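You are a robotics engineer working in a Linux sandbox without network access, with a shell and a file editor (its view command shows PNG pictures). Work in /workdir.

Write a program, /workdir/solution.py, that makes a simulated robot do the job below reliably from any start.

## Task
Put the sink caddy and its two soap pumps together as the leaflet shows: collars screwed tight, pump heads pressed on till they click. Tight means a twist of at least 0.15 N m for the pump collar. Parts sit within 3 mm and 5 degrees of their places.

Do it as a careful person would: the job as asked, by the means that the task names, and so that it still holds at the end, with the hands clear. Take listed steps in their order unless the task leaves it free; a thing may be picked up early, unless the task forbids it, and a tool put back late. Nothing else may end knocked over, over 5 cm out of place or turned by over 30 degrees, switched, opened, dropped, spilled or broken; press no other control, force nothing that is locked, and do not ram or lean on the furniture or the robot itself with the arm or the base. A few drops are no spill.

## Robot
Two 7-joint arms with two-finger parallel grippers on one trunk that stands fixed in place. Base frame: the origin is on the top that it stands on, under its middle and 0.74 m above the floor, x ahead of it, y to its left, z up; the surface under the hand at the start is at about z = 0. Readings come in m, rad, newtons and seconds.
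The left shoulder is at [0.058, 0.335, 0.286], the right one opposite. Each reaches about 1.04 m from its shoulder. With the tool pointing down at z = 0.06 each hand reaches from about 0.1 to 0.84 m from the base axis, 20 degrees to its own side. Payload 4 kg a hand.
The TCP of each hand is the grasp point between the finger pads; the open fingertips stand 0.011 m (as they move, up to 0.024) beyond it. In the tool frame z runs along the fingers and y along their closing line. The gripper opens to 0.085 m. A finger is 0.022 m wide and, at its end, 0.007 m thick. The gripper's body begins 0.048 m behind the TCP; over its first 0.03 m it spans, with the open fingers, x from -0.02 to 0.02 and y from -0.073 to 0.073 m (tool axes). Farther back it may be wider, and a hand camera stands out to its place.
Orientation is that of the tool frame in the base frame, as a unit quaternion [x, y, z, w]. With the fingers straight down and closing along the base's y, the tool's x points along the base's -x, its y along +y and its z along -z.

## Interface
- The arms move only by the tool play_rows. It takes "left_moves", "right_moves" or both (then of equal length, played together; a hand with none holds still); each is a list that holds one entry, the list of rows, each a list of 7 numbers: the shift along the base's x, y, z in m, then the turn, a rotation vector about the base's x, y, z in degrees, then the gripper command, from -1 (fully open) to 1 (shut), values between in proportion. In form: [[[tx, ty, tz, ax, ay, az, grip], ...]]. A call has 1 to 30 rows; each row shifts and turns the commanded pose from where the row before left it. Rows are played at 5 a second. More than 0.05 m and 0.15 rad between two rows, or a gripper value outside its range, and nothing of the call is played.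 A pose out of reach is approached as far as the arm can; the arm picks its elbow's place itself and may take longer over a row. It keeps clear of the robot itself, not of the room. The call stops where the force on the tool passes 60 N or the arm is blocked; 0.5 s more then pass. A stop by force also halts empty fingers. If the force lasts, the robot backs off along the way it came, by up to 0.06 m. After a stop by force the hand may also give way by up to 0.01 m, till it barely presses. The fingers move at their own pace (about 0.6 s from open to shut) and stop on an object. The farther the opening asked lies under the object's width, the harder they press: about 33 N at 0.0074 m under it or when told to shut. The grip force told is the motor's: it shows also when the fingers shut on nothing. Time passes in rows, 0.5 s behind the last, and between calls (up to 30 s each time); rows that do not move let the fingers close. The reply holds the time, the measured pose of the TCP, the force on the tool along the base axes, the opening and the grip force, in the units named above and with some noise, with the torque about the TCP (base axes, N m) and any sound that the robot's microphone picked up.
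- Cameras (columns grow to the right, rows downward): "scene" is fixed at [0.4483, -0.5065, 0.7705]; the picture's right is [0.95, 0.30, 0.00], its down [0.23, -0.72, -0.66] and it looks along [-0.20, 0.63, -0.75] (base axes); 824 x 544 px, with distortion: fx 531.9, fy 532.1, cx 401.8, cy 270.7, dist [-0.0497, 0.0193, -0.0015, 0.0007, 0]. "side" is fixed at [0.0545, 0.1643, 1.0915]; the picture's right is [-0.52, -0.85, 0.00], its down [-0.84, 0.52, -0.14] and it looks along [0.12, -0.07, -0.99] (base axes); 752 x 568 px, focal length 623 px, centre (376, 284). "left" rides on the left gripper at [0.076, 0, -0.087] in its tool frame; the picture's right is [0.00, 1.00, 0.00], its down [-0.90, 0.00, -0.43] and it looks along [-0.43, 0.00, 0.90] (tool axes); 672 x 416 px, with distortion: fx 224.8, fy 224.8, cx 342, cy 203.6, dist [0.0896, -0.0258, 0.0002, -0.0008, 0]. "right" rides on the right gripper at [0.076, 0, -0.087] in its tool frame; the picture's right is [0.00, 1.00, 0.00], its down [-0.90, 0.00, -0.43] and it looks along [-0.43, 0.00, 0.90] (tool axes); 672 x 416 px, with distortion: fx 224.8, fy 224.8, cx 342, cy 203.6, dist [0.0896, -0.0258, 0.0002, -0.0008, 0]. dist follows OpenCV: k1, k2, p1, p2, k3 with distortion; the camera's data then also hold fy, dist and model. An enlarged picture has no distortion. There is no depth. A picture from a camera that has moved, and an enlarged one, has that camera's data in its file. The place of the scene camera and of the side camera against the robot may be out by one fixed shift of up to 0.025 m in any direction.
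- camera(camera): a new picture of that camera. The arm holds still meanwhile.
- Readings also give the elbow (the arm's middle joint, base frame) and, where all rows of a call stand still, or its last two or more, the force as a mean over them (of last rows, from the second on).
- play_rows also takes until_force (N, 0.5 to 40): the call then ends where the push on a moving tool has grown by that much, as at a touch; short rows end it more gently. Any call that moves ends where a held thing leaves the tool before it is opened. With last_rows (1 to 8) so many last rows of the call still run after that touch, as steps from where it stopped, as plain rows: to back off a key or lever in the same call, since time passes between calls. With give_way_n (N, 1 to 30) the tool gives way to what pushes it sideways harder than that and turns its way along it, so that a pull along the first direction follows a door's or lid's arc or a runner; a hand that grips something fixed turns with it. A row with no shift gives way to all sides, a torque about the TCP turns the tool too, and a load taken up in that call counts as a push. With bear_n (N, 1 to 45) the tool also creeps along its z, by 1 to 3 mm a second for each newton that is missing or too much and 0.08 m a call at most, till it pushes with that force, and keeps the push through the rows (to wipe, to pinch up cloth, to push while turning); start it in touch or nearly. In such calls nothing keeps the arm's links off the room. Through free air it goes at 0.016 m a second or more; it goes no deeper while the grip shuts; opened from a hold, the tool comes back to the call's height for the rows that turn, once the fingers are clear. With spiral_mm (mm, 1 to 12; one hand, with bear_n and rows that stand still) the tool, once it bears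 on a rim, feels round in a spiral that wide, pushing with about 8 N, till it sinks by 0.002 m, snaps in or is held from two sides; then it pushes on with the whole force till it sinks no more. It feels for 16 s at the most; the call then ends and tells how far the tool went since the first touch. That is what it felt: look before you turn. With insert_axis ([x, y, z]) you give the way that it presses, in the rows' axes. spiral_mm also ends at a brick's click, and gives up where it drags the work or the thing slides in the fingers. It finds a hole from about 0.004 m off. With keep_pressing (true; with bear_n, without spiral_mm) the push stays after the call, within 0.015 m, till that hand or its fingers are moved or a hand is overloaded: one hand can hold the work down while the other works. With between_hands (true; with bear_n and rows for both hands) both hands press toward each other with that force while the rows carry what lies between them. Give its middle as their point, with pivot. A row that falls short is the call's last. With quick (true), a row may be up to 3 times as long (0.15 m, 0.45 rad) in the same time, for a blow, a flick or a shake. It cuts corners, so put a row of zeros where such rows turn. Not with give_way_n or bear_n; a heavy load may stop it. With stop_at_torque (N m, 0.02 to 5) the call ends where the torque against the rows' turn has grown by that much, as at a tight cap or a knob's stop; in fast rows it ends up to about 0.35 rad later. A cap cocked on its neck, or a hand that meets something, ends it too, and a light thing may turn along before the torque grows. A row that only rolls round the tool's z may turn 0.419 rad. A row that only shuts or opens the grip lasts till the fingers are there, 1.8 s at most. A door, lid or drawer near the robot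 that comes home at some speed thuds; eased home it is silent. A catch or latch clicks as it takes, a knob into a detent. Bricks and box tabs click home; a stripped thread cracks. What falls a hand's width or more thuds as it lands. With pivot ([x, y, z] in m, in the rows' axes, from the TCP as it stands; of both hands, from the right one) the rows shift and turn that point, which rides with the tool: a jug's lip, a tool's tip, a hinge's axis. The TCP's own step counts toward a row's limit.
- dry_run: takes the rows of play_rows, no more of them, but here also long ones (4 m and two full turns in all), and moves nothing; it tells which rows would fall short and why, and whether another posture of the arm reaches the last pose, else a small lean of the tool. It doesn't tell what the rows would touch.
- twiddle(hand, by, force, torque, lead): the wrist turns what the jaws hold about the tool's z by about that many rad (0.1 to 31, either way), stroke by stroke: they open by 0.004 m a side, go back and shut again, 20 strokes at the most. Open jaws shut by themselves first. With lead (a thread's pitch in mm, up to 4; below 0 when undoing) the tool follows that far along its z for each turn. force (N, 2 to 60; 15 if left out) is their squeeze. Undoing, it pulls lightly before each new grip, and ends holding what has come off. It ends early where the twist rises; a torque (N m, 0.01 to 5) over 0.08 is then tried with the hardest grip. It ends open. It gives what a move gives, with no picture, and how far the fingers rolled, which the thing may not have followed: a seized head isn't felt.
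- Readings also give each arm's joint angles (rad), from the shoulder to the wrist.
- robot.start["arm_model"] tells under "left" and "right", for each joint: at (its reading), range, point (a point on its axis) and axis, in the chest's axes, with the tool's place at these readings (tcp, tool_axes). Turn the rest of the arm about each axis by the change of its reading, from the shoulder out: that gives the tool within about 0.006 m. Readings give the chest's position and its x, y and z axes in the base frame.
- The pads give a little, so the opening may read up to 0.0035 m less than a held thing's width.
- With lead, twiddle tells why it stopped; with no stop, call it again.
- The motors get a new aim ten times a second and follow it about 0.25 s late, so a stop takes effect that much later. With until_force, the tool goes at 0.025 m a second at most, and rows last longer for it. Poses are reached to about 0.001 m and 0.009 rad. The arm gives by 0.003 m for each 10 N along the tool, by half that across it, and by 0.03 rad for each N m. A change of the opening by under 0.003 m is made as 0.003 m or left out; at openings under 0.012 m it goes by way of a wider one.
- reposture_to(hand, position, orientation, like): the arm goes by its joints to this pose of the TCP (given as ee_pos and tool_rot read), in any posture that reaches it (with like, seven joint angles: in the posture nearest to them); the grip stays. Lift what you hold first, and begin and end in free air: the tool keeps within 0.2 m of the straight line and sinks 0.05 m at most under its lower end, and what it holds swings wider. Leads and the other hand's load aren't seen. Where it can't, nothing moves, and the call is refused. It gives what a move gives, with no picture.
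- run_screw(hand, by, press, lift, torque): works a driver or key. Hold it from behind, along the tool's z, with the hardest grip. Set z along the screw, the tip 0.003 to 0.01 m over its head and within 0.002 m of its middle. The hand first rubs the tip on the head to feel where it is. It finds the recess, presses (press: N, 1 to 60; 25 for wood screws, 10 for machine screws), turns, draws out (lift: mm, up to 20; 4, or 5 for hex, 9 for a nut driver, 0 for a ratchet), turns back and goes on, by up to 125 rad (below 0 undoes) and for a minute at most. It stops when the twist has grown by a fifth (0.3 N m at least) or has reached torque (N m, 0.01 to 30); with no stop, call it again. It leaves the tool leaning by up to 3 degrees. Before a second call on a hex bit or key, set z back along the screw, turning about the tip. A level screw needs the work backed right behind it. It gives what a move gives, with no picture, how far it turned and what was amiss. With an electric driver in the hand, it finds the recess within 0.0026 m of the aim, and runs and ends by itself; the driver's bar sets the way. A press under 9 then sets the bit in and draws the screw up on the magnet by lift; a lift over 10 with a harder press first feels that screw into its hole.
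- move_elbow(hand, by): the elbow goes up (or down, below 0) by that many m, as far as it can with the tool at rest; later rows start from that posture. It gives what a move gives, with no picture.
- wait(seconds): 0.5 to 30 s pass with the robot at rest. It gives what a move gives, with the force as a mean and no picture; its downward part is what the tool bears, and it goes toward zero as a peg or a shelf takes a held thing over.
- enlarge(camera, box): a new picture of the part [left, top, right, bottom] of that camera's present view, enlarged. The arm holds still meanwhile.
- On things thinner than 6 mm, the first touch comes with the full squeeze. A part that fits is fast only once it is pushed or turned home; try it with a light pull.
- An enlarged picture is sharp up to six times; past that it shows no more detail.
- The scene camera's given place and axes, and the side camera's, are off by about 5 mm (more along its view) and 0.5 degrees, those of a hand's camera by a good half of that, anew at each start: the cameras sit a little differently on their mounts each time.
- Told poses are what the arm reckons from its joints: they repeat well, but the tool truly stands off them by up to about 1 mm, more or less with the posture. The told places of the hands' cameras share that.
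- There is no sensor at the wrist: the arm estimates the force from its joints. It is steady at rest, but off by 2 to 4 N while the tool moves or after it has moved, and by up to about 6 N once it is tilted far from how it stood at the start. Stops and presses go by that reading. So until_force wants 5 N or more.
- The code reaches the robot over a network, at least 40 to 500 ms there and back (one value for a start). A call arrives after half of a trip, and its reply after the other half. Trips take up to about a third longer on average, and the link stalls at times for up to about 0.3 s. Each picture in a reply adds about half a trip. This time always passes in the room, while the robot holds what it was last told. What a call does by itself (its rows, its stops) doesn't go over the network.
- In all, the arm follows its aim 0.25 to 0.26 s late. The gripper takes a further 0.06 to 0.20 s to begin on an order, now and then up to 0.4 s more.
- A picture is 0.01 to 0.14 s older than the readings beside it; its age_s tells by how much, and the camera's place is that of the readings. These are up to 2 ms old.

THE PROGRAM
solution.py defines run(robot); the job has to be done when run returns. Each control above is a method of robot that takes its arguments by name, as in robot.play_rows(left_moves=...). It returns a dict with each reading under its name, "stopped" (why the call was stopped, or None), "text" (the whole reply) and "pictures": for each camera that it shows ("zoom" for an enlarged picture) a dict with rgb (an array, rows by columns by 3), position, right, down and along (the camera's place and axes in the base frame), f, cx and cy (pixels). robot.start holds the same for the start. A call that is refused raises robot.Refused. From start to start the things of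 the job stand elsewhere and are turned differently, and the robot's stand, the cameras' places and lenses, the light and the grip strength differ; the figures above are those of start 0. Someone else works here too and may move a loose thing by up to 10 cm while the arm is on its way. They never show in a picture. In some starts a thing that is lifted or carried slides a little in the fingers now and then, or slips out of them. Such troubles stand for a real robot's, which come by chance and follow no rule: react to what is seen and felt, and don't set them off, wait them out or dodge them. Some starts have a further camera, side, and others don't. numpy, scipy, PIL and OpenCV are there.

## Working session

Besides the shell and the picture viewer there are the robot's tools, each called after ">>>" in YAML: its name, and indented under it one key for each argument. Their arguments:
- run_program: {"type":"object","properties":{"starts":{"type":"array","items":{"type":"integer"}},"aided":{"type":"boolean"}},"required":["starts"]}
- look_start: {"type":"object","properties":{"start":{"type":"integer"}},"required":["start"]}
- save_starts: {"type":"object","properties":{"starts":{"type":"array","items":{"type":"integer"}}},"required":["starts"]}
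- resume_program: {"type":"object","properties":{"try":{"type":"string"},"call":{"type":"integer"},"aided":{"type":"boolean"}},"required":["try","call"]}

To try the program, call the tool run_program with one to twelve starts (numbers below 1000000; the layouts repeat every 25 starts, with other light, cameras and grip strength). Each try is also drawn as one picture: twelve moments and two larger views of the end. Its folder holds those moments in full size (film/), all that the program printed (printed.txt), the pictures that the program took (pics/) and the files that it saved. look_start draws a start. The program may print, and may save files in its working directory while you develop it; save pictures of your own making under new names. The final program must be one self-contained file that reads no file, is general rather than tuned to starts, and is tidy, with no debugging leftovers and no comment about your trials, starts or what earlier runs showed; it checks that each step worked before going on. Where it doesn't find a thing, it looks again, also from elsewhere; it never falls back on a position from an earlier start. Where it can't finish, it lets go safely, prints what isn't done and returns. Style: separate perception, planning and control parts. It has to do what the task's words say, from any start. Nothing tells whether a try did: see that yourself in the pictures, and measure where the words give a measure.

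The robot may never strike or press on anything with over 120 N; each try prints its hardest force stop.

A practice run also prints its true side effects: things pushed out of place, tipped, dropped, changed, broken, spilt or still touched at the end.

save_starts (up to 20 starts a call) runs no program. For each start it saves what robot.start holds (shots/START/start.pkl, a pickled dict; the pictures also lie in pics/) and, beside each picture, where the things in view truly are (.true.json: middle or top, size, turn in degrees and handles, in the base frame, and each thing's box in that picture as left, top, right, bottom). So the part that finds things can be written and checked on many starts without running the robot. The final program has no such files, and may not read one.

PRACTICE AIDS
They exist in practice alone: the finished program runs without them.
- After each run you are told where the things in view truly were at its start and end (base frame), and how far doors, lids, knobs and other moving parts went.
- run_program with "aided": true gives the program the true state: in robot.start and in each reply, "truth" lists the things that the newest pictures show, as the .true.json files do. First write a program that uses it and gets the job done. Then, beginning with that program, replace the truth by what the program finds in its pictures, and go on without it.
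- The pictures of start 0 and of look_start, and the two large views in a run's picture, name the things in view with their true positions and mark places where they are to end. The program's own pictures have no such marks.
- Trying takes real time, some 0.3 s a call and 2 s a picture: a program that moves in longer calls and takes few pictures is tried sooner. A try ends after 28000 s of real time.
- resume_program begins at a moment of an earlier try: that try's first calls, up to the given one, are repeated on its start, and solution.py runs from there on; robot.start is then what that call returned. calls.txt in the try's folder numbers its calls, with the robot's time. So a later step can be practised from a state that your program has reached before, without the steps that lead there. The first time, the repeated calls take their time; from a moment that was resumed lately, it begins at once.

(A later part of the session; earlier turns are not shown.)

```bash
cd /workdir; cat src/60_planning.py
```

```text
# ======================================================================================
# Planning: grasps, clearance and paths
# ======================================================================================

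TRAVEL_HEIGHT = 0.135
TRAVEL_GAP = 0.02
FINGER_PLAY = 0.014
RELEASE_PLAY = 0.007
PUSHING_OPENING = 0.002
PITCHES = np.radians([0, 15, -15, 30, -30, 45, -45, 60, -60, 75, -75, 90, -90, 105, -105, 120, -120, 135, -135,
                      150, -150, 180])


class Trouble(Exception):
    """Something did not go as planned."""


def pad_centre(width):
    """The point of the tool frame about which the pads hold a part of this width."""
    return UP * (fingertip(width) - 0.008)


def grasp(shape, hold, pitch, side):
    """The tool's pose, in a part's frame, whose fingers reach down to the height `hold`."""
    axes, height = tool_axes(side, pitch), hold + 0.008 * abs(math.cos(pitch)) + 0.011 * abs(math.sin(pitch))
    return Pose(UP * height - axes @ pad_centre(shape.width), axes)


def pinch(point, beyond, width, axes):
    """The tool's pose, and the width, for fingers that close on a point of a part and reach `beyond` it."""
    return Pose(point + axes[:, 2] * (beyond - fingertip(width)), axes), width


def over_table(tool, width, height):
    """The tool's pose, raised if need be till the fingertips are so high over the table."""
    tips = hand_balls(width)[:FINGERTIP_BALLS]
    return tool.raised(max(0.0, height - (tool.apply(tips[:, :3])[:, 2] - tips[:, 3]).min()))


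def overlap(shape, in_hand, width):
    """The length of a held part's axis that is between the pads."""
    x, _, z = in_hand.apply(np.outer(np.arange(0, shape.height, 0.001), UP)).T
    return 0.001 * np.sum((np.abs(x) < 0.011) & (np.abs(z - fingertip(width) + 0.015) < 0.015))


def endwise_grasps(shape):
    """Pinches of a lying part by its top and its foot, for where there is no room on both sides of it."""
    for along, sign in itertools.product(map(heading, np.arange(24) * math.pi / 12), (1, -1)):
        yield pinch(shape.middle, 0.006, shape.height, np.c_[np.cross(sign * UP, along), sign * UP, along])


def fallen_head_grasps():
    """A fallen head cannot be stood up in its usual grasp: it is rolled from its top onto a flank by its skirt,
    and from there onto its foot while it is pinched between its spout's tip and its back."""
    def by_skirt(side, pitch):
        return pinch(UP * (0.001 + 0.007 * math.cos(pitch) ** 2), 0.004, 0.022, tool_axes(side, pitch))

    for down in (math.atan2(y, x) for x, y, _ in HEAD.undersides[2:]):
        between_ends = 0.0135 * heading(down - math.copysign(math.pi / 2, down)) + 0.0027 * heading(down) + 0.019 * UP
        for side, sign in ((down, -1), (down + math.pi, 1)):
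            for pitch in np.radians(np.arange(90, 150, 15)):
                yield by_skirt(side, sign * pitch)
            for pitch in np.radians(np.arange(15, 120, 15)):
                yield pinch(between_ends, 0.008, 0.053, tool_axes(side, sign * pitch))
    for side, pitch in itertools.product(np.arange(12) * math.pi / 6, np.radians([180, 155, -155])):
        yield by_skirt(side, pitch)


@functools.cache
def grasps_of(shape):
    """Rows of (tool pose, width, cost, family); grasps of one family cannot be told apart once the part is held."""
    sides = np.radians([0, 15, -15, 30, -30, 180, 165, -165, 150, -150]) if shape is HEAD else shape.turns()
    rows = [(grasp(shape, hold, pitch, side), shape.width, 0.3 * rank + (shape is HEAD) * 2 * abs(math.sin(side)),
             (hold, pitch, side * (shape is HEAD)))
            for rank, hold in enumerate(shape.holds) for pitch in PITCHES for side in sides
            if shape is not HEAD or abs(pitch) < 1.6]
    rows += [(*pinch(UP * height, min(width / 2, 0.012), width, tool_axes(side, pitch)), 2.0, (height, pitch))
             for height, width in shape.waists for pitch in np.radians([90, -90, 70, -70, 110, -110]) for side in sides]
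    others = [*(endwise_grasps(shape) if shape in (PLUNGER, COLLAR, HEAD, CUP) else ()),
              *(fallen_head_grasps() if shape is HEAD else ())]
    return rows + [(tool, width, 2.0, family) for family, (tool, width) in enumerate(others)]


class Berth:
    """Where a part is to be left: its pose there, and how far it slides straight down into it if it is a seat."""

    def __init__(self, shape, pose, depth=None):
        self.shape, self.pose, self.depth, self.is_seat = shape, pose, depth or 0.01, depth is not None


class Dock:
    """Where one hand takes or leaves a part: its pose there, how it sits in the hand and across what width, and the way out.

    The way leads straight up by `depth` and then along `out`, until the part has come up by `rise`.
    """

    def __init__(self, arm, shape, pose, in_hand, width, depth, cost=0.0, family=None):
        self.arm, self.shape, self.pose, self.in_hand, self.width = arm, shape, pose, in_hand, width
        self.depth, self.cost, self.family, self.out = depth, cost, family, UP
        self.tool = pose @ in_hand.inverse()
        self.rise = max(TRAVEL_HEIGHT - pose.p[2] - (shape.corners @ pose.R[2]).min(), depth + 0.05)

    def above(self, height):
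        return self.tool.shifted(UP * min(height, self.depth) + self.out * max(height - self.depth, 0))

    @property
    def hover(self):
        return self.above(self.rise)

    def follow(self, part):
        """Keeps the open hand's aim on a part that is found a little off."""
        change, centre = part.pose @ self.pose.inverse(), pad_centre(self.width)
        axes = (change.R if part.leaning else turn(UP, change.yaw)) @ self.tool.R
        self.pose, self.tool = part.pose, Pose(change.apply(self.tool.apply(centre)) - axes @ centre, axes)

    def reseat(self, pose, in_hand):
        """Aims the held part anew at a pose, or at the turn of it that looks the same and is nearest."""
        twist = (pose.inverse() @ self.tool @ in_hand).yaw
        left_over = wrap(twist, 2 * math.pi / self.shape.repeats) if self.shape.repeats else 0.0
        self.pose, self.in_hand = pose.spun(twist - left_over), in_hand
        self.tool = self.pose @ in_hand.inverse()


class Planner:
    """Finds grasps, places and paths that keep clear of everything known."""

    def __init__(self, world, arms):
        self.world, self.arms = world, arms
        self.random = np.random.default_rng(0)
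        self.refused = []
        self.visited = {arm.side: [] for arm in arms}
        self.working = None
        self.aside = {}

    # ---- clearance ----

    @staticmethod
    def body(arm, q, opening, load=None, tool=None):
        """Centres, radii and least gaps of the balls that cover hand, load and links at these joint angles."""
        p, R, joints, _ = arm.kinematics.forward(q)
        if tool:
            p, R = tool.p[None], tool.R[None]
        balls = hand_balls(opening)
        if load is not None:
            balls = np.r_[balls, np.c_[load, np.zeros(len(load)), np.full(len(load), 0.001)]]
        links = [joints[:, 1] + s * (joints[:, 3] - joints[:, 1]) for s in (0.45, 0.6, 0.75, 0.9)]
        links += [joints[:, 3] + s * (joints[:, 5] - joints[:, 3]) for s in np.linspace(0, 1, 7)]
        centres = np.concatenate([p[:, None] + balls[:, :3] @ R.transpose(0, 2, 1), np.stack(links, 1)], 1)
        return (centres, np.r_[balls[:, 3], np.full(len(links), LINK_RADIUS + 0.008)],
                np.r_[balls[:, 4], np.full(len(links), 0.012)])

    def other(self, arm):
        return self.arms[1 - self.arms.index(arm)]

    def gaps(self, arm, q, opening, load=None, ignore=(), other_arm=False):
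        """Each ball's room to spare toward the obstacles, and its height over the table.

        The other arm counts where it is now if `other_arm` is set, and else where it stands aside."""
        centres, radii, least = self.body(arm, q, opening, load)
        distance, other = self.world.distance(centres, ignore), self.other(arm)
        joints = other.joints if other_arm else self.aside.get(other.side)
        if joints is not None:
            balls, sizes, _ = self.body(other, joints[None], other.opening)
            big = sizes > 0.011
            apart = spatial.distance.cdist(centres.reshape(-1, 3), balls[0, big]) - sizes[big] - 0.02
            distance = np.minimum(distance, apart.min(1).reshape(distance.shape))
        return distance - radii - least, centres[..., 2] - radii - least

    def strain(self, arm, poses, opening, load=None, ignore=(), other_arm=False):
        """How awkward each pose is for this arm; infinite where it cannot be taken."""
        p, R = np.array([pose.p for pose in poses]), np.array([pose.R for pose in poses])
        cost = np.full(len(poses), np.inf)
        q, room = arm.kinematics.inverse(p, R)
        reached = np.flatnonzero(room > 0.04)
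        for rows in np.array_split(reached, 1 + len(reached) // 400) if len(reached) else ():
            gap, height = self.gaps(arm, q[rows], opening, load, ignore, other_arm)
            near = np.exp(-np.maximum(gap, 0) / 0.006)
            crowding = 0.03 * near.sum(1) + 0.4 * near[:, :FINGERTIP_BALLS].max(1) + 2 * near[:, FINGERTIP_BALLS:].max(1)
            posture = 2 * np.exp(-room[rows] / 0.15) + 0.6 * np.exp(-(q[rows, 1] / 0.15) ** 2)
            cost[rows] = np.where((gap.min(1) > 0) & (height.min(1) > -0.002), crowding + posture, np.inf)
        for side, pose in self.refused:
            if side == arm.side:
                cost += (np.linalg.norm(p - pose.p, axis=1) < 0.05) * (1 + 3 * (np.sum(R * pose.R, (1, 2)) > 2.8))
        return cost

    def refuse(self, arm, pose):
        """Makes a pose that did not work out, and those like it, a poorer choice."""
        self.refused.append((arm.side, pose))

    # ---- taking and leaving parts ----

    def rate(self, docks, play, ignore):
        """Those of one arm's docks of one width that it can reach and draw out of, cheapest first."""
        if not docks:
            return []
        arm, opening = docks[0].arm, min(docks[0].width + play, WIDEST_OPENING)

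        def passing(docks, share, weight):
            poses = [dock.above(dock.rise * share) for dock in docks]
            for dock, cost in zip(docks, self.strain(arm, poses, opening, ignore=ignore) if docks else ()):
                dock.cost += weight * cost
            return [dock for dock in docks if np.isfinite(dock.cost)]

        docks = passing(docks, 0, 1)
        for dock in list(docks):
            tilt = math.acos(min(1, -dock.tool.R[2, 2]))
            dock.cost += tilt * (1.2 if dock.tool.R[2, 0] > 0 else 1.6)
            if 0.2 < tilt < 1.25:
                docks.append(copy.copy(dock))
                docks[-1].out, docks[-1].cost = dock.tool.R[:, 2] / dock.tool.R[2, 2], dock.cost + 1
        for share in (1, 0.7, 0.45, 0.25, 0.1):
            docks = passing(docks, share, 0.2)
        return sorted((dock for dock in docks if dock.out is UP or self.carries_clear(dock, ignore)), key=lambda d: d.cost)

    def carries_clear(self, dock, ignore):
        corners = dock.in_hand.apply(dock.shape.corners)
        swept = [dock.above(height).apply(corners) for height in np.linspace(dock.depth + 0.01, dock.rise, 8)]
        return self.world.distance(np.array(swept), ignore).min() > 0.003

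    def picks(self, part):
        """The docks at which either arm can take a part, cheapest first."""
        return sorted((dock for arm in self.arms for dock in self.picks_by(arm, part)), key=lambda dock: dock.cost)

    def picks_by(self, arm, part):
        shape, depth = part.shape, 0.01
        while part.carrier and part.carrier.distance(part.corners + UP * depth).min() < 0.004:
            depth += 0.005
        docks = {}
        for tool, width, cost, family in grasps_of(shape):
            tool = part.pose @ tool
            if abs(tool.R[2, 1]) < (0.7 if part.leaning else 0.14) and tool.R[2, 2] < 0.05:
                in_hand = over_table(tool, width, 0.0015).inverse() @ part.pose
                cost += 0.3 * (arm is not self.working) + 0.05 * np.abs(tool.R - arm.pose.R).sum()
                if overlap(shape, in_hand, width) > 0.0045:
                    docks.setdefault(width, []).append(Dock(arm, shape, part.pose, in_hand, width, depth, cost, family))
        return [dock for alike in docks.values() for dock in self.rate(alike, FINGER_PLAY, (part,))]

    def puts(self, arm, in_hand, width, berth, ignore=()):
        """The docks at which this arm can leave a part that it holds like this, cheapest first."""
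        docks = [Dock(arm, berth.shape, berth.pose.spun(angle), in_hand, width, berth.depth)
                 for angle in berth.shape.turns() if width == berth.shape.width or not berth.is_seat]
        docks = [dock for dock in docks if abs(dock.tool.R[2, 1]) < 0.2 and dock.tool.R[2, 2] < 0.05]
        for dock in docks:
            dock.cost = 0.05 * np.abs(dock.tool.R - arm.pose.R).sum()
        return self.rate(docks, RELEASE_PLAY, ignore)

    def best_pick(self, part, berth, picks=None):
        """The cheapest pick after which the same hand can leave the part in the berth, and the cost of both."""
        best, least, tried = None, np.inf, set()
        for pick in picks or self.picks(part):
            if pick.cost < least and (pick.arm, pick.family) not in tried:
                tried.add((pick.arm, pick.family))
                puts = self.puts(pick.arm, pick.in_hand, pick.width, berth, (part,))
                if puts and pick.cost + puts[0].cost < least:
                    best, least = pick, pick.cost + puts[0].cost
        return best, least

    def free_spots(self, near, radius, ignore=()):
        """Points of the bare table with this much room around them; open ones near a point come first."""
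        room = self.world.room
        spots = room.ground[::3, ::3][(grown(room.hull, -8) & grown(room.bare, 4))[::3, ::3]]
        gap = np.minimum(self.world.distance(spots + UP * 0.015, ignore), self.world.distance(spots + UP * 0.1, ignore))
        cost = np.where(gap > radius, np.linalg.norm((spots - near)[:, :2], axis=1) - 4 * gap, np.inf)
        while cost.min() < np.inf:
            spot = spots[cost.argmin()]
            cost[np.linalg.norm(spots - spot, axis=1) < 0.07] = np.inf
            yield spot

    def resting_places(self, part, near):
        """Berths on the bare table: upright ones for a part that can stand, and lying ones for one that can lie."""
        shape = part.shape
        rests = [rest for rest in shape.rests if rest.R[2, 2] > -0.9 or part.pose.R[2, 2] < -0.9]
        for spot in itertools.islice(self.free_spots(near, min(shape.extent + 0.02, 0.07), (part,)), 14):
            for rest in rests:
                for yaw in [0.0] if abs(rest.R[2, 2]) > 0.99 and shape.repeats in (0, 4) else np.arange(6) * math.pi / 3:
                    pose = upright(spot, yaw) @ rest
                    if self.world.distance(pose.apply(shape.corners), (part,)).min() > 0.012:
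                        yield Berth(shape, pose)

    def prospect(self, part, berth, picks):
        """The cost of bringing a part to its berth. Where that takes more stops, it is guessed from how nearly
        a hand can take the part by its top."""
        guess = 32 + min((pick.cost + 20 * pick.in_hand.R[2, 2] for pick in picks), default=40)
        return min(self.best_pick(part, berth, picks)[1], guess)

    def detour(self, part, berth, picks):
        """One of the picks, and a place on the table from where the part can be taken anew and brought to its berth."""
        options, wanted = [], max(self.prospect(part, berth, picks) - 3, 10)
        for stop in self.resting_places(part, (part.pose.p + berth.pose.p) / 2) if picks else ():
            pick, cost = self.best_pick(part, stop, picks)
            if pick:
                self.world.lose(part)
                there = Part(part.shape, stop.pose)
                options.append((cost + self.prospect(there, berth, self.picks(there)), pick, stop))
                self.world.move(part, part.pose)
                if sum(option[0] < wanted for option in options) >= 3 or len(options) > 100:
                    break
        return min(options, key=lambda option: option[0])[1:] if options else (None, None)

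    def clearing(self, part):
        """A loose neighbour that keeps the hands from a part, with a pick for it and a berth farther off; or None."""
        def is_spared_by(neighbour):
            neighbour.known = False
            picks = self.picks(part)
            neighbour.known = True
            return bool(picks)

        gaps = {other: part.distance(other.corners).min() for other in self.world.placed
                if other is not part and not other.carrier and other.shape not in (CADDY, STAND)}
        for neighbour in sorted((n for n in gaps if gaps[n] < 0.1), key=lambda n: gaps[n] - is_spared_by(n)):
            picks = self.picks(neighbour)
            for stop in self.resting_places(neighbour, neighbour.pose.p) if picks else ():
                if part.distance(stop.pose.p) > 0.12 and stop.pose.R[2, 2] > neighbour.pose.R[2, 2] - 0.5:
                    pick, _ = self.best_pick(neighbour, stop, picks)
                    if pick:
                        return neighbour, pick, stop
        return None

    def pushing_docks(self, arm, part, way):
        """The docks at which an arm's shut fingers stand right behind a part and can push it along this way."""
        back = np.arange(0, 0.1, 0.002)[:, None] * -unit(way)
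        rear = (part.middle + back[part.distance(part.middle + back) < 0.004][-1]) * [1, 1, 0]
        leans = [np.eye(3), *(turn(heading(k * math.pi / 4), lean) for k in range(8) for lean in (0.3, 0.55, 0.8))]
        docks = []
        for gap, lean, side in itertools.product((0.008, 0.014), leans, np.arange(12) * math.pi / 6):
            tool = over_table(pinch(rear - gap * unit(way), 0, 0, lean @ tool_axes(side))[0], PUSHING_OPENING, 0.0025)
            docks.append(Dock(arm, part.shape, part.pose, tool.inverse() @ part.pose, PUSHING_OPENING, 0.01))
        docks = self.rate(docks, 0.0, ())
        for share in np.linspace(0.2, 1, 5):
            for height in (0, 0.04, 0.12) if share == 1 else (0,):
                poses = [dock.above(height).shifted(way * share) for dock in docks]
                costs = self.strain(arm, poses, PUSHING_OPENING, ignore=(part,)) if docks else ()
                docks = [dock for dock, cost in zip(docks, costs) if np.isfinite(cost)]
        return docks

    def shove(self, part):
        """A dock and a way for pushing a part that no hand can take to where one can; or None."""
        inland, options = grown(self.world.room.hull, -8), []
        gap = min(self.world.distance(part.corners, (part,)).min(), 0.003) - 0.002
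        self.world.lose(part)
        for length, bearing in itertools.product((0.05, 0.09, 0.15), np.arange(16) * math.pi / 8):
            way = length * heading(bearing)
            swept = part.corners + np.linspace(0, 1, 12)[:, None, None] * way
            if self.world.room.at(inland, part.middle + way) and self.world.distance(swept).min() > gap:
                picks = self.picks(Part(part.shape, part.pose.shifted(way)))
                options += [(pick.cost + 20 * length, way) for pick in picks[:1]]
        self.world.move(part, part.pose)
        for _, way in sorted(options, key=lambda option: option[0]):
            docks = [dock for arm in self.arms for dock in self.pushing_docks(arm, part, way)]
            if docks:
                return min(docks, key=lambda dock: dock.cost), way
        return None

    def stroke(self, arm, collar, opening):
        """The dock at which this arm begins its longest free clockwise turn of a collar, and that turn's angle."""
        bearing = math.atan2(*(collar.pose.p - arm.kinematics.shoulder)[1::-1])
        step = math.radians(10)
        tools = [upright(collar.pose.p) @ grasp(COLLAR, 0.004, 0.0, bearing - k * step) for k in range(-15, 16)]
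        cost = sum(self.strain(arm, [tool.raised(h) for tool in tools], opening, ignore=(collar,)) for h in (0, 0.04, 0.08))
        runs = [(count * step - 0.5 * cost[first:first + count + 1].mean(), first, count)
                for first in range(len(tools)) for count in range(3, 18) if first + count < len(tools)]
        merit, first, count = max(runs)
        return Dock(arm, COLLAR, collar.pose, tools[first].inverse() @ collar.pose, COLLAR.width, 0.025, 3 - merit), count * step

    # ---- paths ----

    def glide(self, a, b):
        """Joint angles at short steps from a to b."""
        return np.linspace(a, b, 3 + int(np.abs(b - a) @ [50, 50, 25, 35, 15, 15, 8]))

    def way_points(self, arm, goal):
        """Poses worth passing through on the way to a goal: near both ends, drawn in, and anywhere between."""
        post = arm.kinematics.shoulder * [1, 1, 0]
        poses, bearings = [], []
        for end in (arm.pose, goal):
            bearings.append(math.atan2(*(end.p - post)[1::-1]))
            poses += [end.raised(height) for height in (0.04, 0.08, 0.14, 0.22)]
            poses += [end.shifted(-end.R[:, 2] * back) for back in (0.05, 0.12)]
            poses += [Pose(post + heading(bearings[-1]) * reach + UP * 0.3, axes)
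                      for reach in (0.19, 0.23) for axes in (end.R, tool_axes(end.yaw))]
            for shift, spin in self.random.normal(size=(30, 2, 3)) * [[0.07, 0.07, 0.04], [0.15, 0.15, 0.6]]:
                poses.append(Pose(end.p + shift + UP * 0.04, Rotation.from_rotvec(spin).as_matrix() @ end.R))
        for _ in range(200):
            bearing = self.random.uniform(min(bearings) - 0.5, max(bearings) + 0.5)
            p = post + heading(bearing) * (0.15 + 0.44 * self.random.random() ** 1.5)
            axes = tool_axes(bearing + self.random.uniform(-2.6, 2.6))
            poses.append(Pose(p + UP * self.random.uniform(0.2, 0.48), axes))
        return poses + self.visited[arm.side][-30:]

    @staticmethod
    def shortest_way(nodes, linked):
        """Indices that lead from the first node to the second over near neighbours that are `linked`, or None."""
        lengths = spatial.distance.cdist(*[nodes * [0.4, 0.5, 0.2, 0.35, 0.2, 0.2, 0.1]] * 2) + 0.01
        near = lengths.argsort(1).argsort(1) < np.r_[50, 50, np.full(len(nodes) - 2, 14)][:, None]
        lengths *= near | near.T
        for _ in range(600):
            _, before = csgraph.dijkstra(lengths, indices=0, return_predecessors=True)
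            way = [1]
            while way[0] > 0:
                way.insert(0, before[way[0]])
            if way[0] < 0:
                return None
            broken = [(i, j) for i, j in zip(way, way[1:]) if not linked(i, j)]
            if not broken:
                return way
            for i, j in broken:
                lengths[i, j] = lengths[j, i] = 0
        return None

    def route(self, arm, goal):
        """Joint angles of the corners of a free path to the goal, or None."""
        last, room = arm.kinematics.solve(goal)
        nodes = np.array([arm.joints, last])

        def margins(q):
            gap, height = self.gaps(arm, q, arm.opening, arm.load, other_arm=True)
            return gap.min(1), height.min(1)

        end_gaps, end_heights = margins(nodes)
        if room <= 0 or end_gaps[1] < -0.003:
            return None

        def free(q):
            gap, height = margins(q)
            away = spatial.distance.cdist(arm.kinematics.forward(q)[0], [arm.pose.p, goal.p])
            return ((gap > np.minimum((end_gaps - 0.003 + 0.08 * away).min(1), TRAVEL_GAP))
                    & (height > np.minimum((end_heights + 0.3 * away).min(1), TRAVEL_HEIGHT) - 0.012))

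        @functools.cache
        def linked(i, j):
            return free(self.glide(nodes[i], nodes[j])).all()

        way = [0, 1]
        if not linked(0, 1):
            poses = self.way_points(arm, goal)
            q, room = arm.kinematics.inverse(np.array([w.p for w in poses]), np.array([w.R for w in poses]))
            q = q[(room > 0.06) & (np.abs(q[:, 1]) > 0.06)]
            nodes = np.r_[nodes, q[free(q)]]
            way = self.shortest_way(nodes, linked)
            if way is None:
                return None
        corners = [0]
        while corners[-1] != 1:
            corners.append(next(j for j in reversed(way) if linked(corners[-1], j)))
        self.visited[arm.side] += [Pose(*pose) for pose in zip(*arm.kinematics.forward(nodes[corners[:-1]])[:2])]
        return list(nodes[corners])

    def parking(self, arm):
        """Poses, best first, where an idle arm stands aside on its own side."""
        shoulder = arm.kinematics.shoulder
        outward = math.copysign(1, shoulder[1])
        options = [(bearing, reach, side) for bearing in np.radians([75, 90, 60, 110, 130, 45, 150, 25, 0])
                   for reach in (0.46, 0.4, 0.33, 0.2) for side in (0, -1.5, 1.5)]
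        poses = [Pose(shoulder * [1, 1, 0] + heading(outward * b) * r + UP * 0.36, tool_axes(outward * b + s))
                 for b, r, s in options]
        cost = self.strain(arm, poses, WIDEST_OPENING, arm.load) + [abs(b - 1.3) - 4 * r + 0.1 * abs(s) for b, r, s in options]
        cost += 6 * self.world.room.off_table(np.array([pose.p for pose in poses]))
        best = [poses[i] for i in np.argsort(cost)[:6] if np.isfinite(cost[i])]
        if best:
            self.aside[arm.side] = arm.kinematics.solve(best[0])[0]
        return best
```

```bash
cd /workdir; cat src/73_handling.py
```

```text
# ======================================================================================
# Control: taking, fitting and leaving parts
# ======================================================================================

class Blocked(Trouble):
    """The held part would not go into its seat."""


class Handling:
    """The robot's skills, each guided by sight and checked by touch."""

    PECKS = (0.0, 0.0, 0.0015, -0.0015, 0.003, -0.003)
    TIGHT = 0.25
    THREAD_LEAD = 3

    def __init__(self, world, planner, eyes, inspector):
        self.world, self.planner, self.eyes, self.inspector = world, planner, eyes, inspector
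        self.parked, self.dock = set(), None

    # ---- getting about ----

    def travel(self, arm, goal):
        self.parked.discard(arm)
        route = self.planner.route(arm, goal)
        try:
            if route is None:
                raise OutOfReach(f"the {arm.side} arm has no free way there")
            arm.follow(route, goal)
        except OutOfReach:
            self.planner.refuse(arm, goal)
            raise

    def park(self, arm):
        for pose in () if arm in self.parked else self.planner.parking(arm):
            with contextlib.suppress(OutOfReach):
                self.travel(arm, pose)
                self.parked.add(arm)
                return

    def enter(self, dock):
        """Brings the hand over a dock, with the other arm out of its way."""
        self.park(self.planner.other(dock.arm))
        self.planner.working = dock.arm
        self.travel(dock.arm, dock.hover)
        self.dock = dock

    def rise_to(self, height):
        """Draws the hand out along its dock's way, slowly while it is close to the seat."""
        dock, arm = self.dock, self.dock.arm
        straight = dock.above(min(height, dock.depth)).p[2] - arm.pose.p[2]
        if straight > 0.001:
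            arm.move(arm.pose.raised(straight), step=0.012)
        if height > dock.depth:
            arm.move(dock.above(height))

    def withdraw(self):
        """Brings the hand back to free air from the dock that it is at."""
        if self.dock:
            if not self.dock.arm.held and self.dock.arm.squeeze == 1:
                self.dock.arm.set_opening(self.dock.width + RELEASE_PLAY)
            self.rise_to(self.dock.rise)
            self.dock = None

    # ---- aiming ----

    def clear_view(self, part):
        """The height over the dock from which the camera sees the part's top past the fingertips."""
        tips = self.dock.tool.apply(pad_centre(self.dock.width))[2] - 0.008
        return min(part.corners[:, 2].max() - tips + 0.012 + 0.85 * self.dock.width, self.dock.rise)

    def sight(self, part, earlier=(), **leeway):
        """Measures a part from a close picture and any earlier ones, and gives them all."""
        arm = self.dock.arm
        pictures = [*earlier, self.eyes.close(arm, part.exposed)]
        if self.inspector.measure(part, pictures, 0.0015 if any(earlier) else 0.003, **leeway) is False:
            self.planner.refuse(arm, self.dock.hover)
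            self.inspector.give_up(part)
            raise Trouble(f"the {part.shape.name} is not where it was")
        return pictures

    def reach_for(self, part, dock, opening):
        """Lowers the open hand around a part."""
        arm = dock.arm
        arm.set_opening(opening)
        self.enter(dock)
        pictures = self.sight(part)
        dock.follow(part)
        arm.move(dock.above(self.clear_view(part)))
        self.sight(part, pictures, least=0.42)
        dock.follow(part)
        over = max(part.corners[:, 2].max() - dock.tool.apply(pad_centre(dock.width))[2] + 0.016, 0.01)
        arm.settle(dock.above(over))
        if arm.feel(dock.above(min(over, dock.depth)), dock.tool, force=8, step=0.005):
            self.planner.refuse(arm, dock.tool)
            raise Trouble(f"the fingers met something beside the {part.shape.name}")

    def grip(self, part):
        dock, arm = self.dock, self.dock.arm
        arm.set_opening(0)
        if abs(arm.opening - dock.width) > 0.004:
            self.planner.refuse(arm, dock.tool)
            raise Trouble(f"the fingers did not close on the {part.shape.name}")
        arm.held, arm.in_hand = part, dock.in_hand.shifted((dock.tool.p - arm.pose.p) @ arm.pose.R * [1, 0, 1])
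        arm.span, arm.sounds = dock.width, ""
        part.known, part.carrier = False, None

    def release(self, pose, carrier=None):
        part = self.dock.arm.let_go()
        self.world.settle(part, pose, carrier)
        self.dock.arm.set_opening(self.dock.width + RELEASE_PLAY)
        return part

    # ---- taking and leaving ----

    def take(self, part, dock):
        self.reach_for(part, dock, dock.width + FINGER_PLAY)
        self.grip(part)
        self.withdraw()

    def push(self, part, dock, way):
        """Pushes a part along the table with shut fingers. It may roll, so it has to be looked for afterwards."""
        self.reach_for(part, dock, PUSHING_OPENING)
        dock.arm.feel(dock.tool.shifted(way), force=8, step=0.005)
        part.pose, dock.tool = part.pose.shifted(dock.arm.pose.p - dock.tool.p), dock.arm.pose
        self.world.lose(part)
        self.withdraw()

    def bring(self, arm, berth):
        """Carries the held part over a berth; tells whether the arm can leave it there."""
        docks = self.planner.puts(arm, arm.in_hand, arm.span, berth)
        if docks:
            self.enter(docks[0])
        return bool(docks)

    def check_hold(self, pose):
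        """Aims the held part at a pose, as it sits in the fingers now. A spring's coils would mislead the fit."""
        arm = self.dock.arm
        if arm.held.shape is not SPRING:
            self.inspector.measure_held(arm)
        if arm.in_hand.R[:, 2] @ self.dock.in_hand.R[:, 2] < math.cos(0.14):
            raise Trouble(f"the {arm.held.shape.name} has swung in the fingers")
        self.dock.reseat(pose, arm.in_hand)

    def set_down(self, arm, berths):
        """Leaves the held part on the table, at the first of the berths that the arm can reach."""
        berth = next((berth for berth in berths if self.bring(arm, berth)), None)
        if not berth:
            raise Trouble(f"there is no room to put the {arm.held.shape.name} down")
        self.check_hold(berth.pose)
        arm.move(self.dock.above(0.02), step=0.02)
        arm.feel(self.dock.above(-0.003 if berth.shape is SPRING else -0.008))
        self.release(berth.pose)
        self.withdraw()

    def aim_at(self, step):
        """Measures the step's guide from beside the held part and from right over it."""
        dock, arm, guide = self.dock, self.dock.arm, step.guide.part
        aside = dock.hover.shifted(-0.035 * heading(math.atan2(*(dock.tool.R @ [0.076, 0, -0.1])[1::-1])))
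        self.rise_to(dock.rise)
        if guide.shape is not CADDY and np.isfinite(self.planner.strain(arm, [aside], arm.opening, arm.load)[0]):
            arm.move(aside)
        pictures = {part: self.sight(part) for part in dict.fromkeys([step.carrier, guide])}
        dock.reseat(step.seat, arm.in_hand)
        arm.move(dock.above(step.depth + 0.045))
        for part, earlier in pictures.items():
            self.sight(part, earlier)
        self.check_hold(step.seat)

    def fit(self, arm, step):
        """Puts the held part into its seat, trying a little to either side where it catches."""
        if not self.bring(arm, step.berth):
            raise Blocked(f"the {step.name} cannot be fitted as it is held")
        way_in = {SPRING: self.drop_in, COLLAR: self.slip_over, HEAD: self.press_on}.get(step.shape, self.slide_in)
        for peck in self.PECKS:
            self.aim_at(step)
            self.dock.reseat(step.seat.shifted(peck * np.cross(UP, arm.pose.R[:, 1])), arm.in_hand)
            if way_in(step):
                pose = upright(arm.carried.p, self.dock.pose.yaw)
                step.part = self.release(step.home if step.shape in (SPRING, HEAD, CUP) else pose, step.carrier)
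                return
        self.planner.refuse(arm, self.dock.tool)
        raise Blocked(f"the {step.name} does not go in")

    def lower(self, start, end, **touch):
        """Feels down between two heights over the seat, and gives the height at which the part has stopped."""
        dock, arm = self.dock, self.dock.arm
        if start:
            arm.settle(dock.above(start))
        arm.feel(arm.pose.raised(dock.above(end).p[2] - arm.pose.p[2]), **touch)
        return arm.carried.p[2] - dock.pose.p[2]

    def slide_in(self, step):
        """For a part that goes in until it stands, or until the hand has no room to follow it."""
        end = 0.0 if step.sinks else -0.01
        left = self.lower(step.depth + 0.006, end, step=0.003)
        if left < -0.009 and step.shape is PLUNGER:
            for spring in self.world.family(step.carrier)[1:]:
                self.world.detach(spring)
            raise Blocked(f"there is no spring under the {step.name}")
        if left > 0.005 and step.guide.shape is CADDY:
            self.dock.arm.wiggle_in()
            left = self.lower(None, end, step=0.003)
        return left < 0.005

    def drop_in(self, step):
        """For the spring, which is let go once it is well inside the barrel; any touch means that it is not."""
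        dock, arm = self.dock, self.dock.arm
        arm.settle(dock.above(step.depth + 0.014))
        return not arm.feel(dock.tool, force=5, step=0.002)

    def slip_over(self, step):
        """For the collar: over the plunger's rod first, and then onto the bottle's neck."""
        dock, arm = self.dock, self.dock.arm
        if self.lower(step.depth + 0.006, 0.018, step=0.003) > 0.021:
            return False
        dock.reseat(Pose([*step.carrier.top[:2], dock.pose.p[2]], dock.pose.R), arm.in_hand)
        return self.lower(0.012, -0.006, step=0.002) < 0.0035

    def press_on(self, step):
        """For the head, which goes onto the rod and is pressed till it clicks."""
        if self.lower(step.depth + 0.006, 0.0, step=0.002) > 0.0105:
            return False
        self.press_home()
        return True

    def press_home(self):
        arm = self.dock.arm
        for force in (12, 18, 26):
            if "snap" not in arm.sounds:
                arm.feel(arm.pose.raised(-0.016), force=force, step=0.001)

    # ---- finishing ----

    def confirm(self, step):
        """Looks, while drawing back, whether a part sits in its seat. A spring is out of sight there."""
        part, seen = step.part, None
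        for height in () if part.shape is SPRING else (self.clear_view(part), self.dock.rise):
            self.rise_to(height)
            seen = self.inspector.measure(part, [self.eyes.close(self.dock.arm, part.exposed)], 0.002, height=0.003)
            if seen:
                break
        self.withdraw()
        if seen is False:
            self.world.detach(part)
        if seen is False or not step.holds(part):
            step.part = None
            raise Trouble(f"the {step.name} is not in its seat")

    def straighten(self, step):
        """Takes hold of a head where it sits, turns its spout to the front and presses it home."""
        head = step.part
        dock, _ = self.planner.best_pick(head, step.berth)
        if not dock:
            raise Trouble(f"no hand can get at the {step.name}")
        self.reach_for(head, dock, HEAD.width + FINGER_PLAY)
        self.grip(head)
        arm = dock.arm
        dock.reseat(Pose(dock.pose.p, turn(UP, step.home.yaw - dock.pose.yaw) @ dock.pose.R), arm.in_hand)
        arm.settle(dock.tool)
        if dock.pose.p[2] > step.home.p[2] + 0.002:
            self.press_home()
        self.release(step.home, step.carrier)

    def screw(self, step):
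        """Turns a collar, stroke by stroke, until it is tight."""
        collar = step.part
        dock, stroke = min((self.planner.stroke(arm, collar, SCREWING_OPENING) for arm in self.planner.arms),
                           key=lambda choice: choice[0].cost + 0.3 * (choice[0].arm is not self.planner.working))
        if not np.isfinite(dock.cost):
            raise Trouble(f"no hand can turn the {step.name}")
        arm = dock.arm
        self.reach_for(collar, dock, SCREWING_OPENING)
        start = Pose([*dock.tool.p[:2], step.carrier.top[2] + fingertip(COLLAR.width)], dock.tool.R)
        turned = 0.0
        while turned < 10 * math.pi:
            rolled, stopped = arm.twist(stroke, self.TIGHT, self.THREAD_LEAD)
            turned += rolled
            if stopped:
                break
            arm.roll(-rolled)
            arm.settle(start)
        self.dock.tool = arm.pose
        if not stopped or "torque" not in stopped:
            raise Trouble(f"the {step.name} does not get tight: {stopped}")
        self.world.move(collar, collar.pose.raised(step.home.p[2] - collar.pose.p[2]))
```

```bash
cd /workdir; cat src/75_job.py src/70_control.py
```

```text
# ======================================================================================
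# The job
# ======================================================================================

STANDING, LYING, LEANING = range(3)


class Stuck(Trouble):
    """All means of finding or taking a part have been tried once."""


class Job:
    """Works through the leaflet, checks each step, and sets right what goes wrong on the way."""

    PATIENCE = 15

    def __init__(self, robot):
        self.robot = robot
        self.arms = [Arm(robot, side) for side in ("left", "right")]
        self.world = World([arm.kinematics.shoulder for arm in self.arms], Room(), kit())
        self.planner = Planner(self.world, self.arms)
        self.eyes = Eyes(robot, self.arms, self.world)
        self.inspector = Inspector(self.eyes, self.world)
        self.hands = Handling(self.world, self.planner, self.eyes, self.inspector)
        self.survey = Survey(self.world, self.planner, self.eyes)
        self.caddy, = self.world.of_shape(CADDY)
        self.steps, self.site = leaflet(self.caddy), None

    @property
    def holder(self):
        return next((arm for arm in self.arms if arm.held), None)

    @property
    def lost(self):
        """The parts whose place is unknown and does not follow from that of a carrier."""
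        held = [arm.held for arm in self.arms]
        return [part for part in self.world.parts if not part.known and not part.carrier and part not in held]

    # ---- looking ----

    def look(self, arm, manner):
        """Looks, from where a hand is, for the lost parts that stand or have fallen in this or a simpler manner."""
        if not arm.held and (arm.squeeze == -1 or np.isfinite(self.planner.strain(arm, [arm.pose], WIDEST_OPENING)[0])):
            arm.set_opening(WIDEST_OPENING)
            if arm not in self.eyes.calibrated:
                self.eyes.calibrate(arm)
        scan = self.eyes.scan(arm)
        self.survey.note(scan.picture)
        for part in self.lost:
            for seat, carrier in self.seats_near(part):
                if not part.known:
                    self.inspector.look_into(arm, scan, part, seat, carrier)
        self.inspector.look_for(arm, scan, self.lost, fallen=manner >= LYING)
        for part in self.lost if manner >= LEANING else ():
            if part.shape not in (CADDY, STAND):
                self.inspector.look_for_leaning(arm, scan, part)

    def seats_near(self, part):
        """The empty seats, each with its carrier, that are near to where a lost part last was."""
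        stand, = self.world.of_shape(STAND)
        seats = [(stand.pose @ seat, stand) for shape, seat in STAND_SEATS if shape is part.shape]
        seats += [(step.seat if step.shape is COLLAR else step.home, step.carrier) for step in self.steps
                  if step.shape is part.shape is not SPRING and all(lower.part for lower in step.below)]
        taken = [other.pose.p for other in self.world.of_shape(part.shape) if other.known]
        return [(seat, carrier) for seat, carrier in seats
                if carrier.known and math.dist(seat.p[:2], part.pose.p[:2]) < 0.06 and self.world.room.field is not None
                and all(math.dist(seat.p[:2], p[:2]) > 0.01 for p in taken)]

    def look_from_elsewhere(self, interest, wanted, manner, least):
        """Takes the best new view that an arm can get to; tells whether there was one."""
        for arm, pose in itertools.islice(self.survey.best_views(interest, wanted, least), 6):
            with contextlib.suppress(OutOfReach):
                self.hands.travel(arm, pose)
                self.look(arm, manner)
                return True
        return False

    def explore(self):
        """Finds the parts and maps what else stands around them."""
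        for arm in self.arms:
            self.look(arm, STANDING)
        for wanted, manner in ((2, STANDING), (4, LYING)):
            self.inspector.begin_anew()
            while self.lost and self.look_from_elsewhere(1.0, wanted, manner, least=10 / wanted):
                pass
        if self.lost:
            raise Trouble("not found: " + ", ".join(part.shape.name for part in self.lost))
        while self.look_from_elsewhere(ramp(self.survey.distance_from(self.world.parts), 0.28, 0.14), 2, STANDING, least=12):
            pass
        self.world.room.carve(self.world.placed)

    def sweep(self, manner, *rounds):
        """Looks for lost parts in rounds, each with its reach, the looks wanted at each spot and its number of views."""
        self.survey.begin_anew()
        for reach, wanted, views in rounds:
            self.inspector.begin_anew()
            for _ in range(views):
                interest = self.lost and np.exp(-(self.survey.distance_from(self.lost) / reach) ** 2)
                if not self.lost or not self.look_from_elsewhere(interest, wanted, manner, least=0.5):
                    break

    def search(self):
        """Looks for lost parts, first around where they last were and then all over the table."""
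        self.inspector.begin_anew()
        self.look(self.planner.working or self.arms[0], LYING)
        self.sweep(LYING, (0.12, 3, 4), (0.35, 2, 5), (2.0, 2, 8))
        self.sweep(LEANING, (0.1, 6, 5), (0.3, 3, 4))
        self.world.room.carve(self.world.placed)
        for spring, step in itertools.product(self.lost, self.steps):
            if spring.shape is step.shape is SPRING and not step.part and math.dist(step.seat.p[:2], spring.pose.p[:2]) < 0.02:
                self.world.settle(spring, step.home, step.carrier)
        if self.lost:
            self.inspector.phantoms.clear()
            raise Stuck("not found again: " + ", ".join(part.shape.name for part in self.lost))

    # ---- the steps ----

    def place_caddy(self):
        """Chooses the caddy's front, moves it if the arms cannot work well where it stands, and makes room."""
        self.put_aside()
        for arm in self.arms:
            self.planner.parking(arm)
        site = Site(self.planner)
        cost, pose = site.as_it_stands()
        for _ in range(3 * (cost > site.GOOD + 2)):
            pick, berth = site.elsewhere(cost - 1)
            if pick:
                self.hands.take(self.caddy, pick)
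                self.hands.set_down(pick.arm, [berth])
                cost, pose = site.as_it_stands()
            if pick or np.isfinite(cost) or not self.clear_around(self.caddy):
                break
        self.world.move(self.caddy, pose)
        for move in site.clearances():
            self.shift(*move)
        self.site = pose

    def shift(self, part, pick, stop):
        """Takes a part and puts it down elsewhere on the table."""
        self.hands.take(part, pick)
        self.hands.set_down(pick.arm, itertools.chain([stop], self.planner.resting_places(part, stop.pose.p)))

    def clear_around(self, part):
        """Moves a neighbour out of the hands' way to a part; tells whether there was one to move."""
        move = self.planner.clearing(part)
        if move:
            self.shift(*move)
        return bool(move)

    def push_clear(self, part):
        """Pushes a part on the table to where the hands have room; tells whether there was a way to."""
        shove = None if part.carrier else self.planner.shove(part)
        if shove:
            self.hands.push(part, *shove)
            self.search()
        return bool(shove)

    def spares(self, step):
        """The parts that may serve for a step; one that is stuck in the step's seat has to be the one."""
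        fitted = [other.part for other in self.steps]
        parts = [part for part in self.world.of_shape(step.shape) if part not in fitted]
        return [part for part in parts if part.carrier is step.carrier] or parts

    def fetch(self, step):
        """Takes a part for the step into a hand that can fit it, by way of the table if need be."""
        parts = self.spares(step)
        for _ in range(8):
            part, (pick, _) = min(((part, self.planner.best_pick(part, step.berth)) for part in parts), key=lambda x: x[1][1])
            if pick:
                return self.hands.take(part, pick)
            detours = ((part, *self.planner.detour(part, step.berth, self.planner.picks(part))) for part in parts)
            move = next((move for move in detours if move[1]), None)
            if move:
                self.shift(*move)
            elif not any(remedy(part) for remedy in (self.clear_around, self.push_clear) for part in parts):
                break
        self.inspector.give_up(parts[0])
        raise Stuck(f"no hand can get at the {step.name}")

    def put_aside(self):
        arm = self.holder
        if arm:
            self.hands.set_down(arm, self.planner.resting_places(arm.held, arm.pose.p))

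    def perform(self, step):
        """Fits a step's part, unless it has dropped into its seat, and finishes it."""
        if self.holder and self.holder.held.shape is not step.shape:
            self.put_aside()
        step.part = step.part or next((part for part in self.spares(step) if part.carrier and step.holds(part)), None)
        if not step.part:
            if not self.holder:
                self.fetch(step)
            try:
                self.hands.fit(self.holder, step)
            except Blocked:
                self.hands.withdraw()
                self.put_aside()
                raise
            self.hands.confirm(step)
        if step.shape is COLLAR:
            self.hands.screw(step)
            self.hands.confirm(step)
        if step.shape is HEAD and not step.is_home:
            self.hands.straighten(step)
            self.hands.confirm(step)
        if not step.is_home:
            raise Trouble(f"the {step.name} is not right home")
        step.done = True

    def next_step(self):
        """Does the first step that is not done, which may be one whose part has left its seat again."""
        for step in self.steps:
            if step.part and not step.part.carrier:
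                step.part, step.done = None, False
        if len(self.world.family(self.caddy)) == 1 and not (self.site and math.dist(self.site.p, self.caddy.pose.p) < 0.01
                                                            and self.site.R[:, 0] @ self.caddy.pose.R[:, 0] > 0.99):
            self.place_caddy()
        self.perform(next(step for step in self.steps if not step.done))

    def persist(self, action):
        """Repeats an action until it has worked, looking first for whatever has gone astray."""
        patience = self.PATIENCE
        while patience > 0:
            try:
                self.hands.withdraw()
                if self.lost:
                    self.search()
                return action()
            except (Trouble, self.robot.Refused) as trouble:
                print(f"Setback: {trouble}.")
                patience -= 5 if isinstance(trouble, Stuck) else 1
                if isinstance(trouble, Slipped):
                    self.arms[0].rest(2)
        raise Trouble("too many setbacks")

    def carry_out(self):
        self.explore()
        for _ in range(2 * len(self.steps)):
            if not all(step.done for step in self.steps):
                self.persist(self.next_step)

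    def stand_clear(self):
        """Puts down whatever is still held and takes both hands away."""
        for action in (self.hands.withdraw, self.put_aside, self.hands.withdraw,
                       *(functools.partial(self.hands.park, arm) for arm in self.arms)):
            with contextlib.suppress(Trouble, self.robot.Refused):
                action()


def run(robot):
    job = Job(robot)
    try:
        job.carry_out()
    except Exception as trouble:
        print(f"Cannot go on: {trouble}.")
    job.stand_clear()
    undone = [step.name for step in job.steps if not step.done]
    print("Not done: " + ", ".join(undone) if undone else "All steps are done.")


# ======================================================================================
# Control: one arm
# ======================================================================================

class OutOfReach(Trouble):
    """The arm did not get to where it was sent."""


class Slipped(Trouble):
    """The held part left the fingers."""


class Arm:
    """Drives one arm and keeps track of its readings and of what it holds."""

    FELL_SHORT = "it fell short of its aim"

    def __init__(self, robot, side):
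        self.robot, self.side = robot, side
        self.kinematics = Kinematics(robot.start, side)
        self.held = self.in_hand = self.span = None
        self.squeeze, self.sounds, self.swaying = -1.0, "", False
        self.read(robot.start)

    def read(self, reply):
        reading = {key[len(self.side) + 1:]: value for key, value in reply.items() if key.startswith(self.side)}
        self.pose = Pose(reading["ee_pos"], Rotation.from_quat(reading["tool_rot"]).as_matrix())
        self.joints, self.opening = np.array(reading["joint angles"]), reading["gripper_width"]
        self.sounds += "".join(line for line in reply["text"].splitlines() if line.startswith("heard"))
        if self.held and self.opening < self.span - 0.005:
            name = self.let_go().shape.name
            raise Slipped(f"the {name} slipped out of the {self.side} hand")
        return reply

    @property
    def carried(self):
        """The pose of the held part."""
        return self.pose @ self.in_hand

    @property
    def load(self):
        """The corners of the held part in the tool frame."""
        return self.in_hand.apply(self.held.shape.corners) if self.held else None

    def let_go(self):
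        """Notes that the part is no longer held, and where it was last."""
        part, self.held = self.held, None
        part.pose = self.carried
        return part

    def rows_through(self, poses, step):
        rows, last = [], self.pose
        for pose in poses:
            shift, spin = last.step_to(pose)
            count = max(1, math.ceil(max(np.linalg.norm(shift) / step, np.linalg.norm(spin) / min(0.14, 8 * step))))
            rows += [[*(shift / count).tolist(), *np.degrees(spin / count).tolist(), self.squeeze]] * count
            last = pose
        return rows

    def play(self, rows, **options):
        """Plays rows and tells why they did not get to their end, if they did not."""
        for first in range(0, len(rows), 30):
            batch, aim = rows[first:first + 30], self.pose
            for row in batch:
                aim = Pose(aim.p + row[:3], Rotation.from_rotvec(row[3:6], degrees=True).as_matrix() @ aim.R)
            self.swaying = np.abs(np.array(batch)[-2:, :6]).max() > 1e-6
            reply = self.read(self.robot.play_rows(**{self.side + "_moves": [batch]}, **options))
            shift, spin = self.pose.step_to(aim)
            if reply["stopped"] or np.linalg.norm(shift) > 0.006 or np.linalg.norm(spin) > 0.05:
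                return reply["stopped"] or self.FELL_SHORT
        return None

    def move(self, *poses, step=0.03):
        """Straight moves through free air."""
        stopped = self.play(self.rows_through(poses, step))
        if stopped == self.FELL_SHORT and math.dist(self.pose.p, poses[-1].p) < 0.02:
            stopped = self.play(self.rows_through(poses[-1:], step))
        if stopped:
            raise OutOfReach(f"the {self.side} arm was stopped: {stopped}")

    def settle(self, goal):
        """A straight move that is then put right, to end exactly at the goal."""
        for _ in range(3):
            shift, spin = self.pose.step_to(goal)
            if np.linalg.norm(shift) > 0.0003 or np.linalg.norm(spin) > 0.004:
                self.move(goal, goal, goal, step=0.02)

    def steady(self):
        """Lets the arm come to rest; a move's last reading is taken a little before that."""
        if self.swaying:
            self.rest(0.5)

    def follow(self, corners, goal):
        """Follows a path that is straight in the joints between its corners.

        Rows lead only the tool, so a stretch on which the elbow would stray is gone by the joints."""
        ends = [a + (b - a) * (k + 1) / count for a, b in zip(corners, corners[1:])
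                for count in [1 + int(abs(b[0] - a[0]) / 1.3)] for k in range(count)]
        for end in ends:
            path = np.linspace(self.joints, end, 40)
            p, R, _, _ = self.kinematics.forward(path)
            last = goal if end is ends[-1] else Pose(p[-1], R[-1])
            if self.kinematics.drift(path) < 0.35 or not self.reposture(last, end):
                spin = Rotation.from_matrix(R[1:] @ R[:-1].transpose(0, 2, 1)).magnitude()
                effort = np.r_[0, np.cumsum(np.maximum(np.linalg.norm(np.diff(p, axis=0), axis=1) / 0.04, spin / 0.13))]
                shares = np.interp(np.linspace(0, effort[-1], math.ceil(effort[-1]) + 2)[1:], effort, np.linspace(0, 1, 40))
                p, R, _, _ = self.kinematics.forward(path[0] + shares[:, None] * (end - path[0]))
                self.move(*(Pose(*pose) for pose in zip(p[:-1], R[:-1])), last, step=0.048)

    def reposture(self, goal, joints):
        """Goes to a pose by the joints; tells whether the robot took that on."""
        try:
            reply = self.robot.reposture_to(hand=self.side, position=goal.p.tolist(), like=joints.tolist(),
                                            orientation=Rotation.from_matrix(goal.R).as_quat().tolist())
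        except self.robot.Refused:
            return False
        self.swaying = True
        if self.read(reply)["stopped"] or np.linalg.norm(self.pose.p - goal.p) > 0.012:
            raise OutOfReach(f"the {self.side} arm was stopped on its way: {reply['stopped']}")
        return True

    def feel(self, *poses, force=6.0, step=0.0025):
        """Moves until the tool touches something; tells whether it did."""
        return self.play(self.rows_through(poses, step), until_force=force) is not None

    def wiggle_in(self):
        """Bears down on a rim and feels round for the way in."""
        self.play([[0, 0, 0, 0, 0, 0, self.squeeze]] * 2, bear_n=8, spiral_mm=3, insert_axis=[0, 0, -1])

    def roll(self, angle):
        """Turns the hand about its own axis."""
        count = 1 + int(abs(angle) / 0.4)
        stopped = self.play([[0, 0, 0, *np.degrees(self.pose.R[:, 2] * angle / count).tolist(), self.squeeze]] * count)
        if stopped:
            raise OutOfReach(f"the {self.side} hand could not turn: {stopped}")

    def twist(self, angle, torque, lead):
        """Turns what is between the fingers and ends open. Gives how far they rolled and why they stopped."""
        reply = self.read(self.robot.twiddle(hand=self.side, by=angle, force=15, torque=torque, lead=lead))
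        self.squeeze = self.command_for(self.opening)
        return reply["fingers rolled"], reply["stopped"]

    @staticmethod
    def command_for(opening):
        return float(np.clip(1 - 2 * opening / WIDEST_OPENING, -1, 1))

    def set_opening(self, opening):
        if self.squeeze != self.command_for(opening):
            self.squeeze = self.command_for(opening)
            self.play([[0, 0, 0, 0, 0, 0, self.squeeze]])

    def rest(self, seconds):
        self.swaying = False
        self.read(self.robot.wait(seconds=seconds))
```

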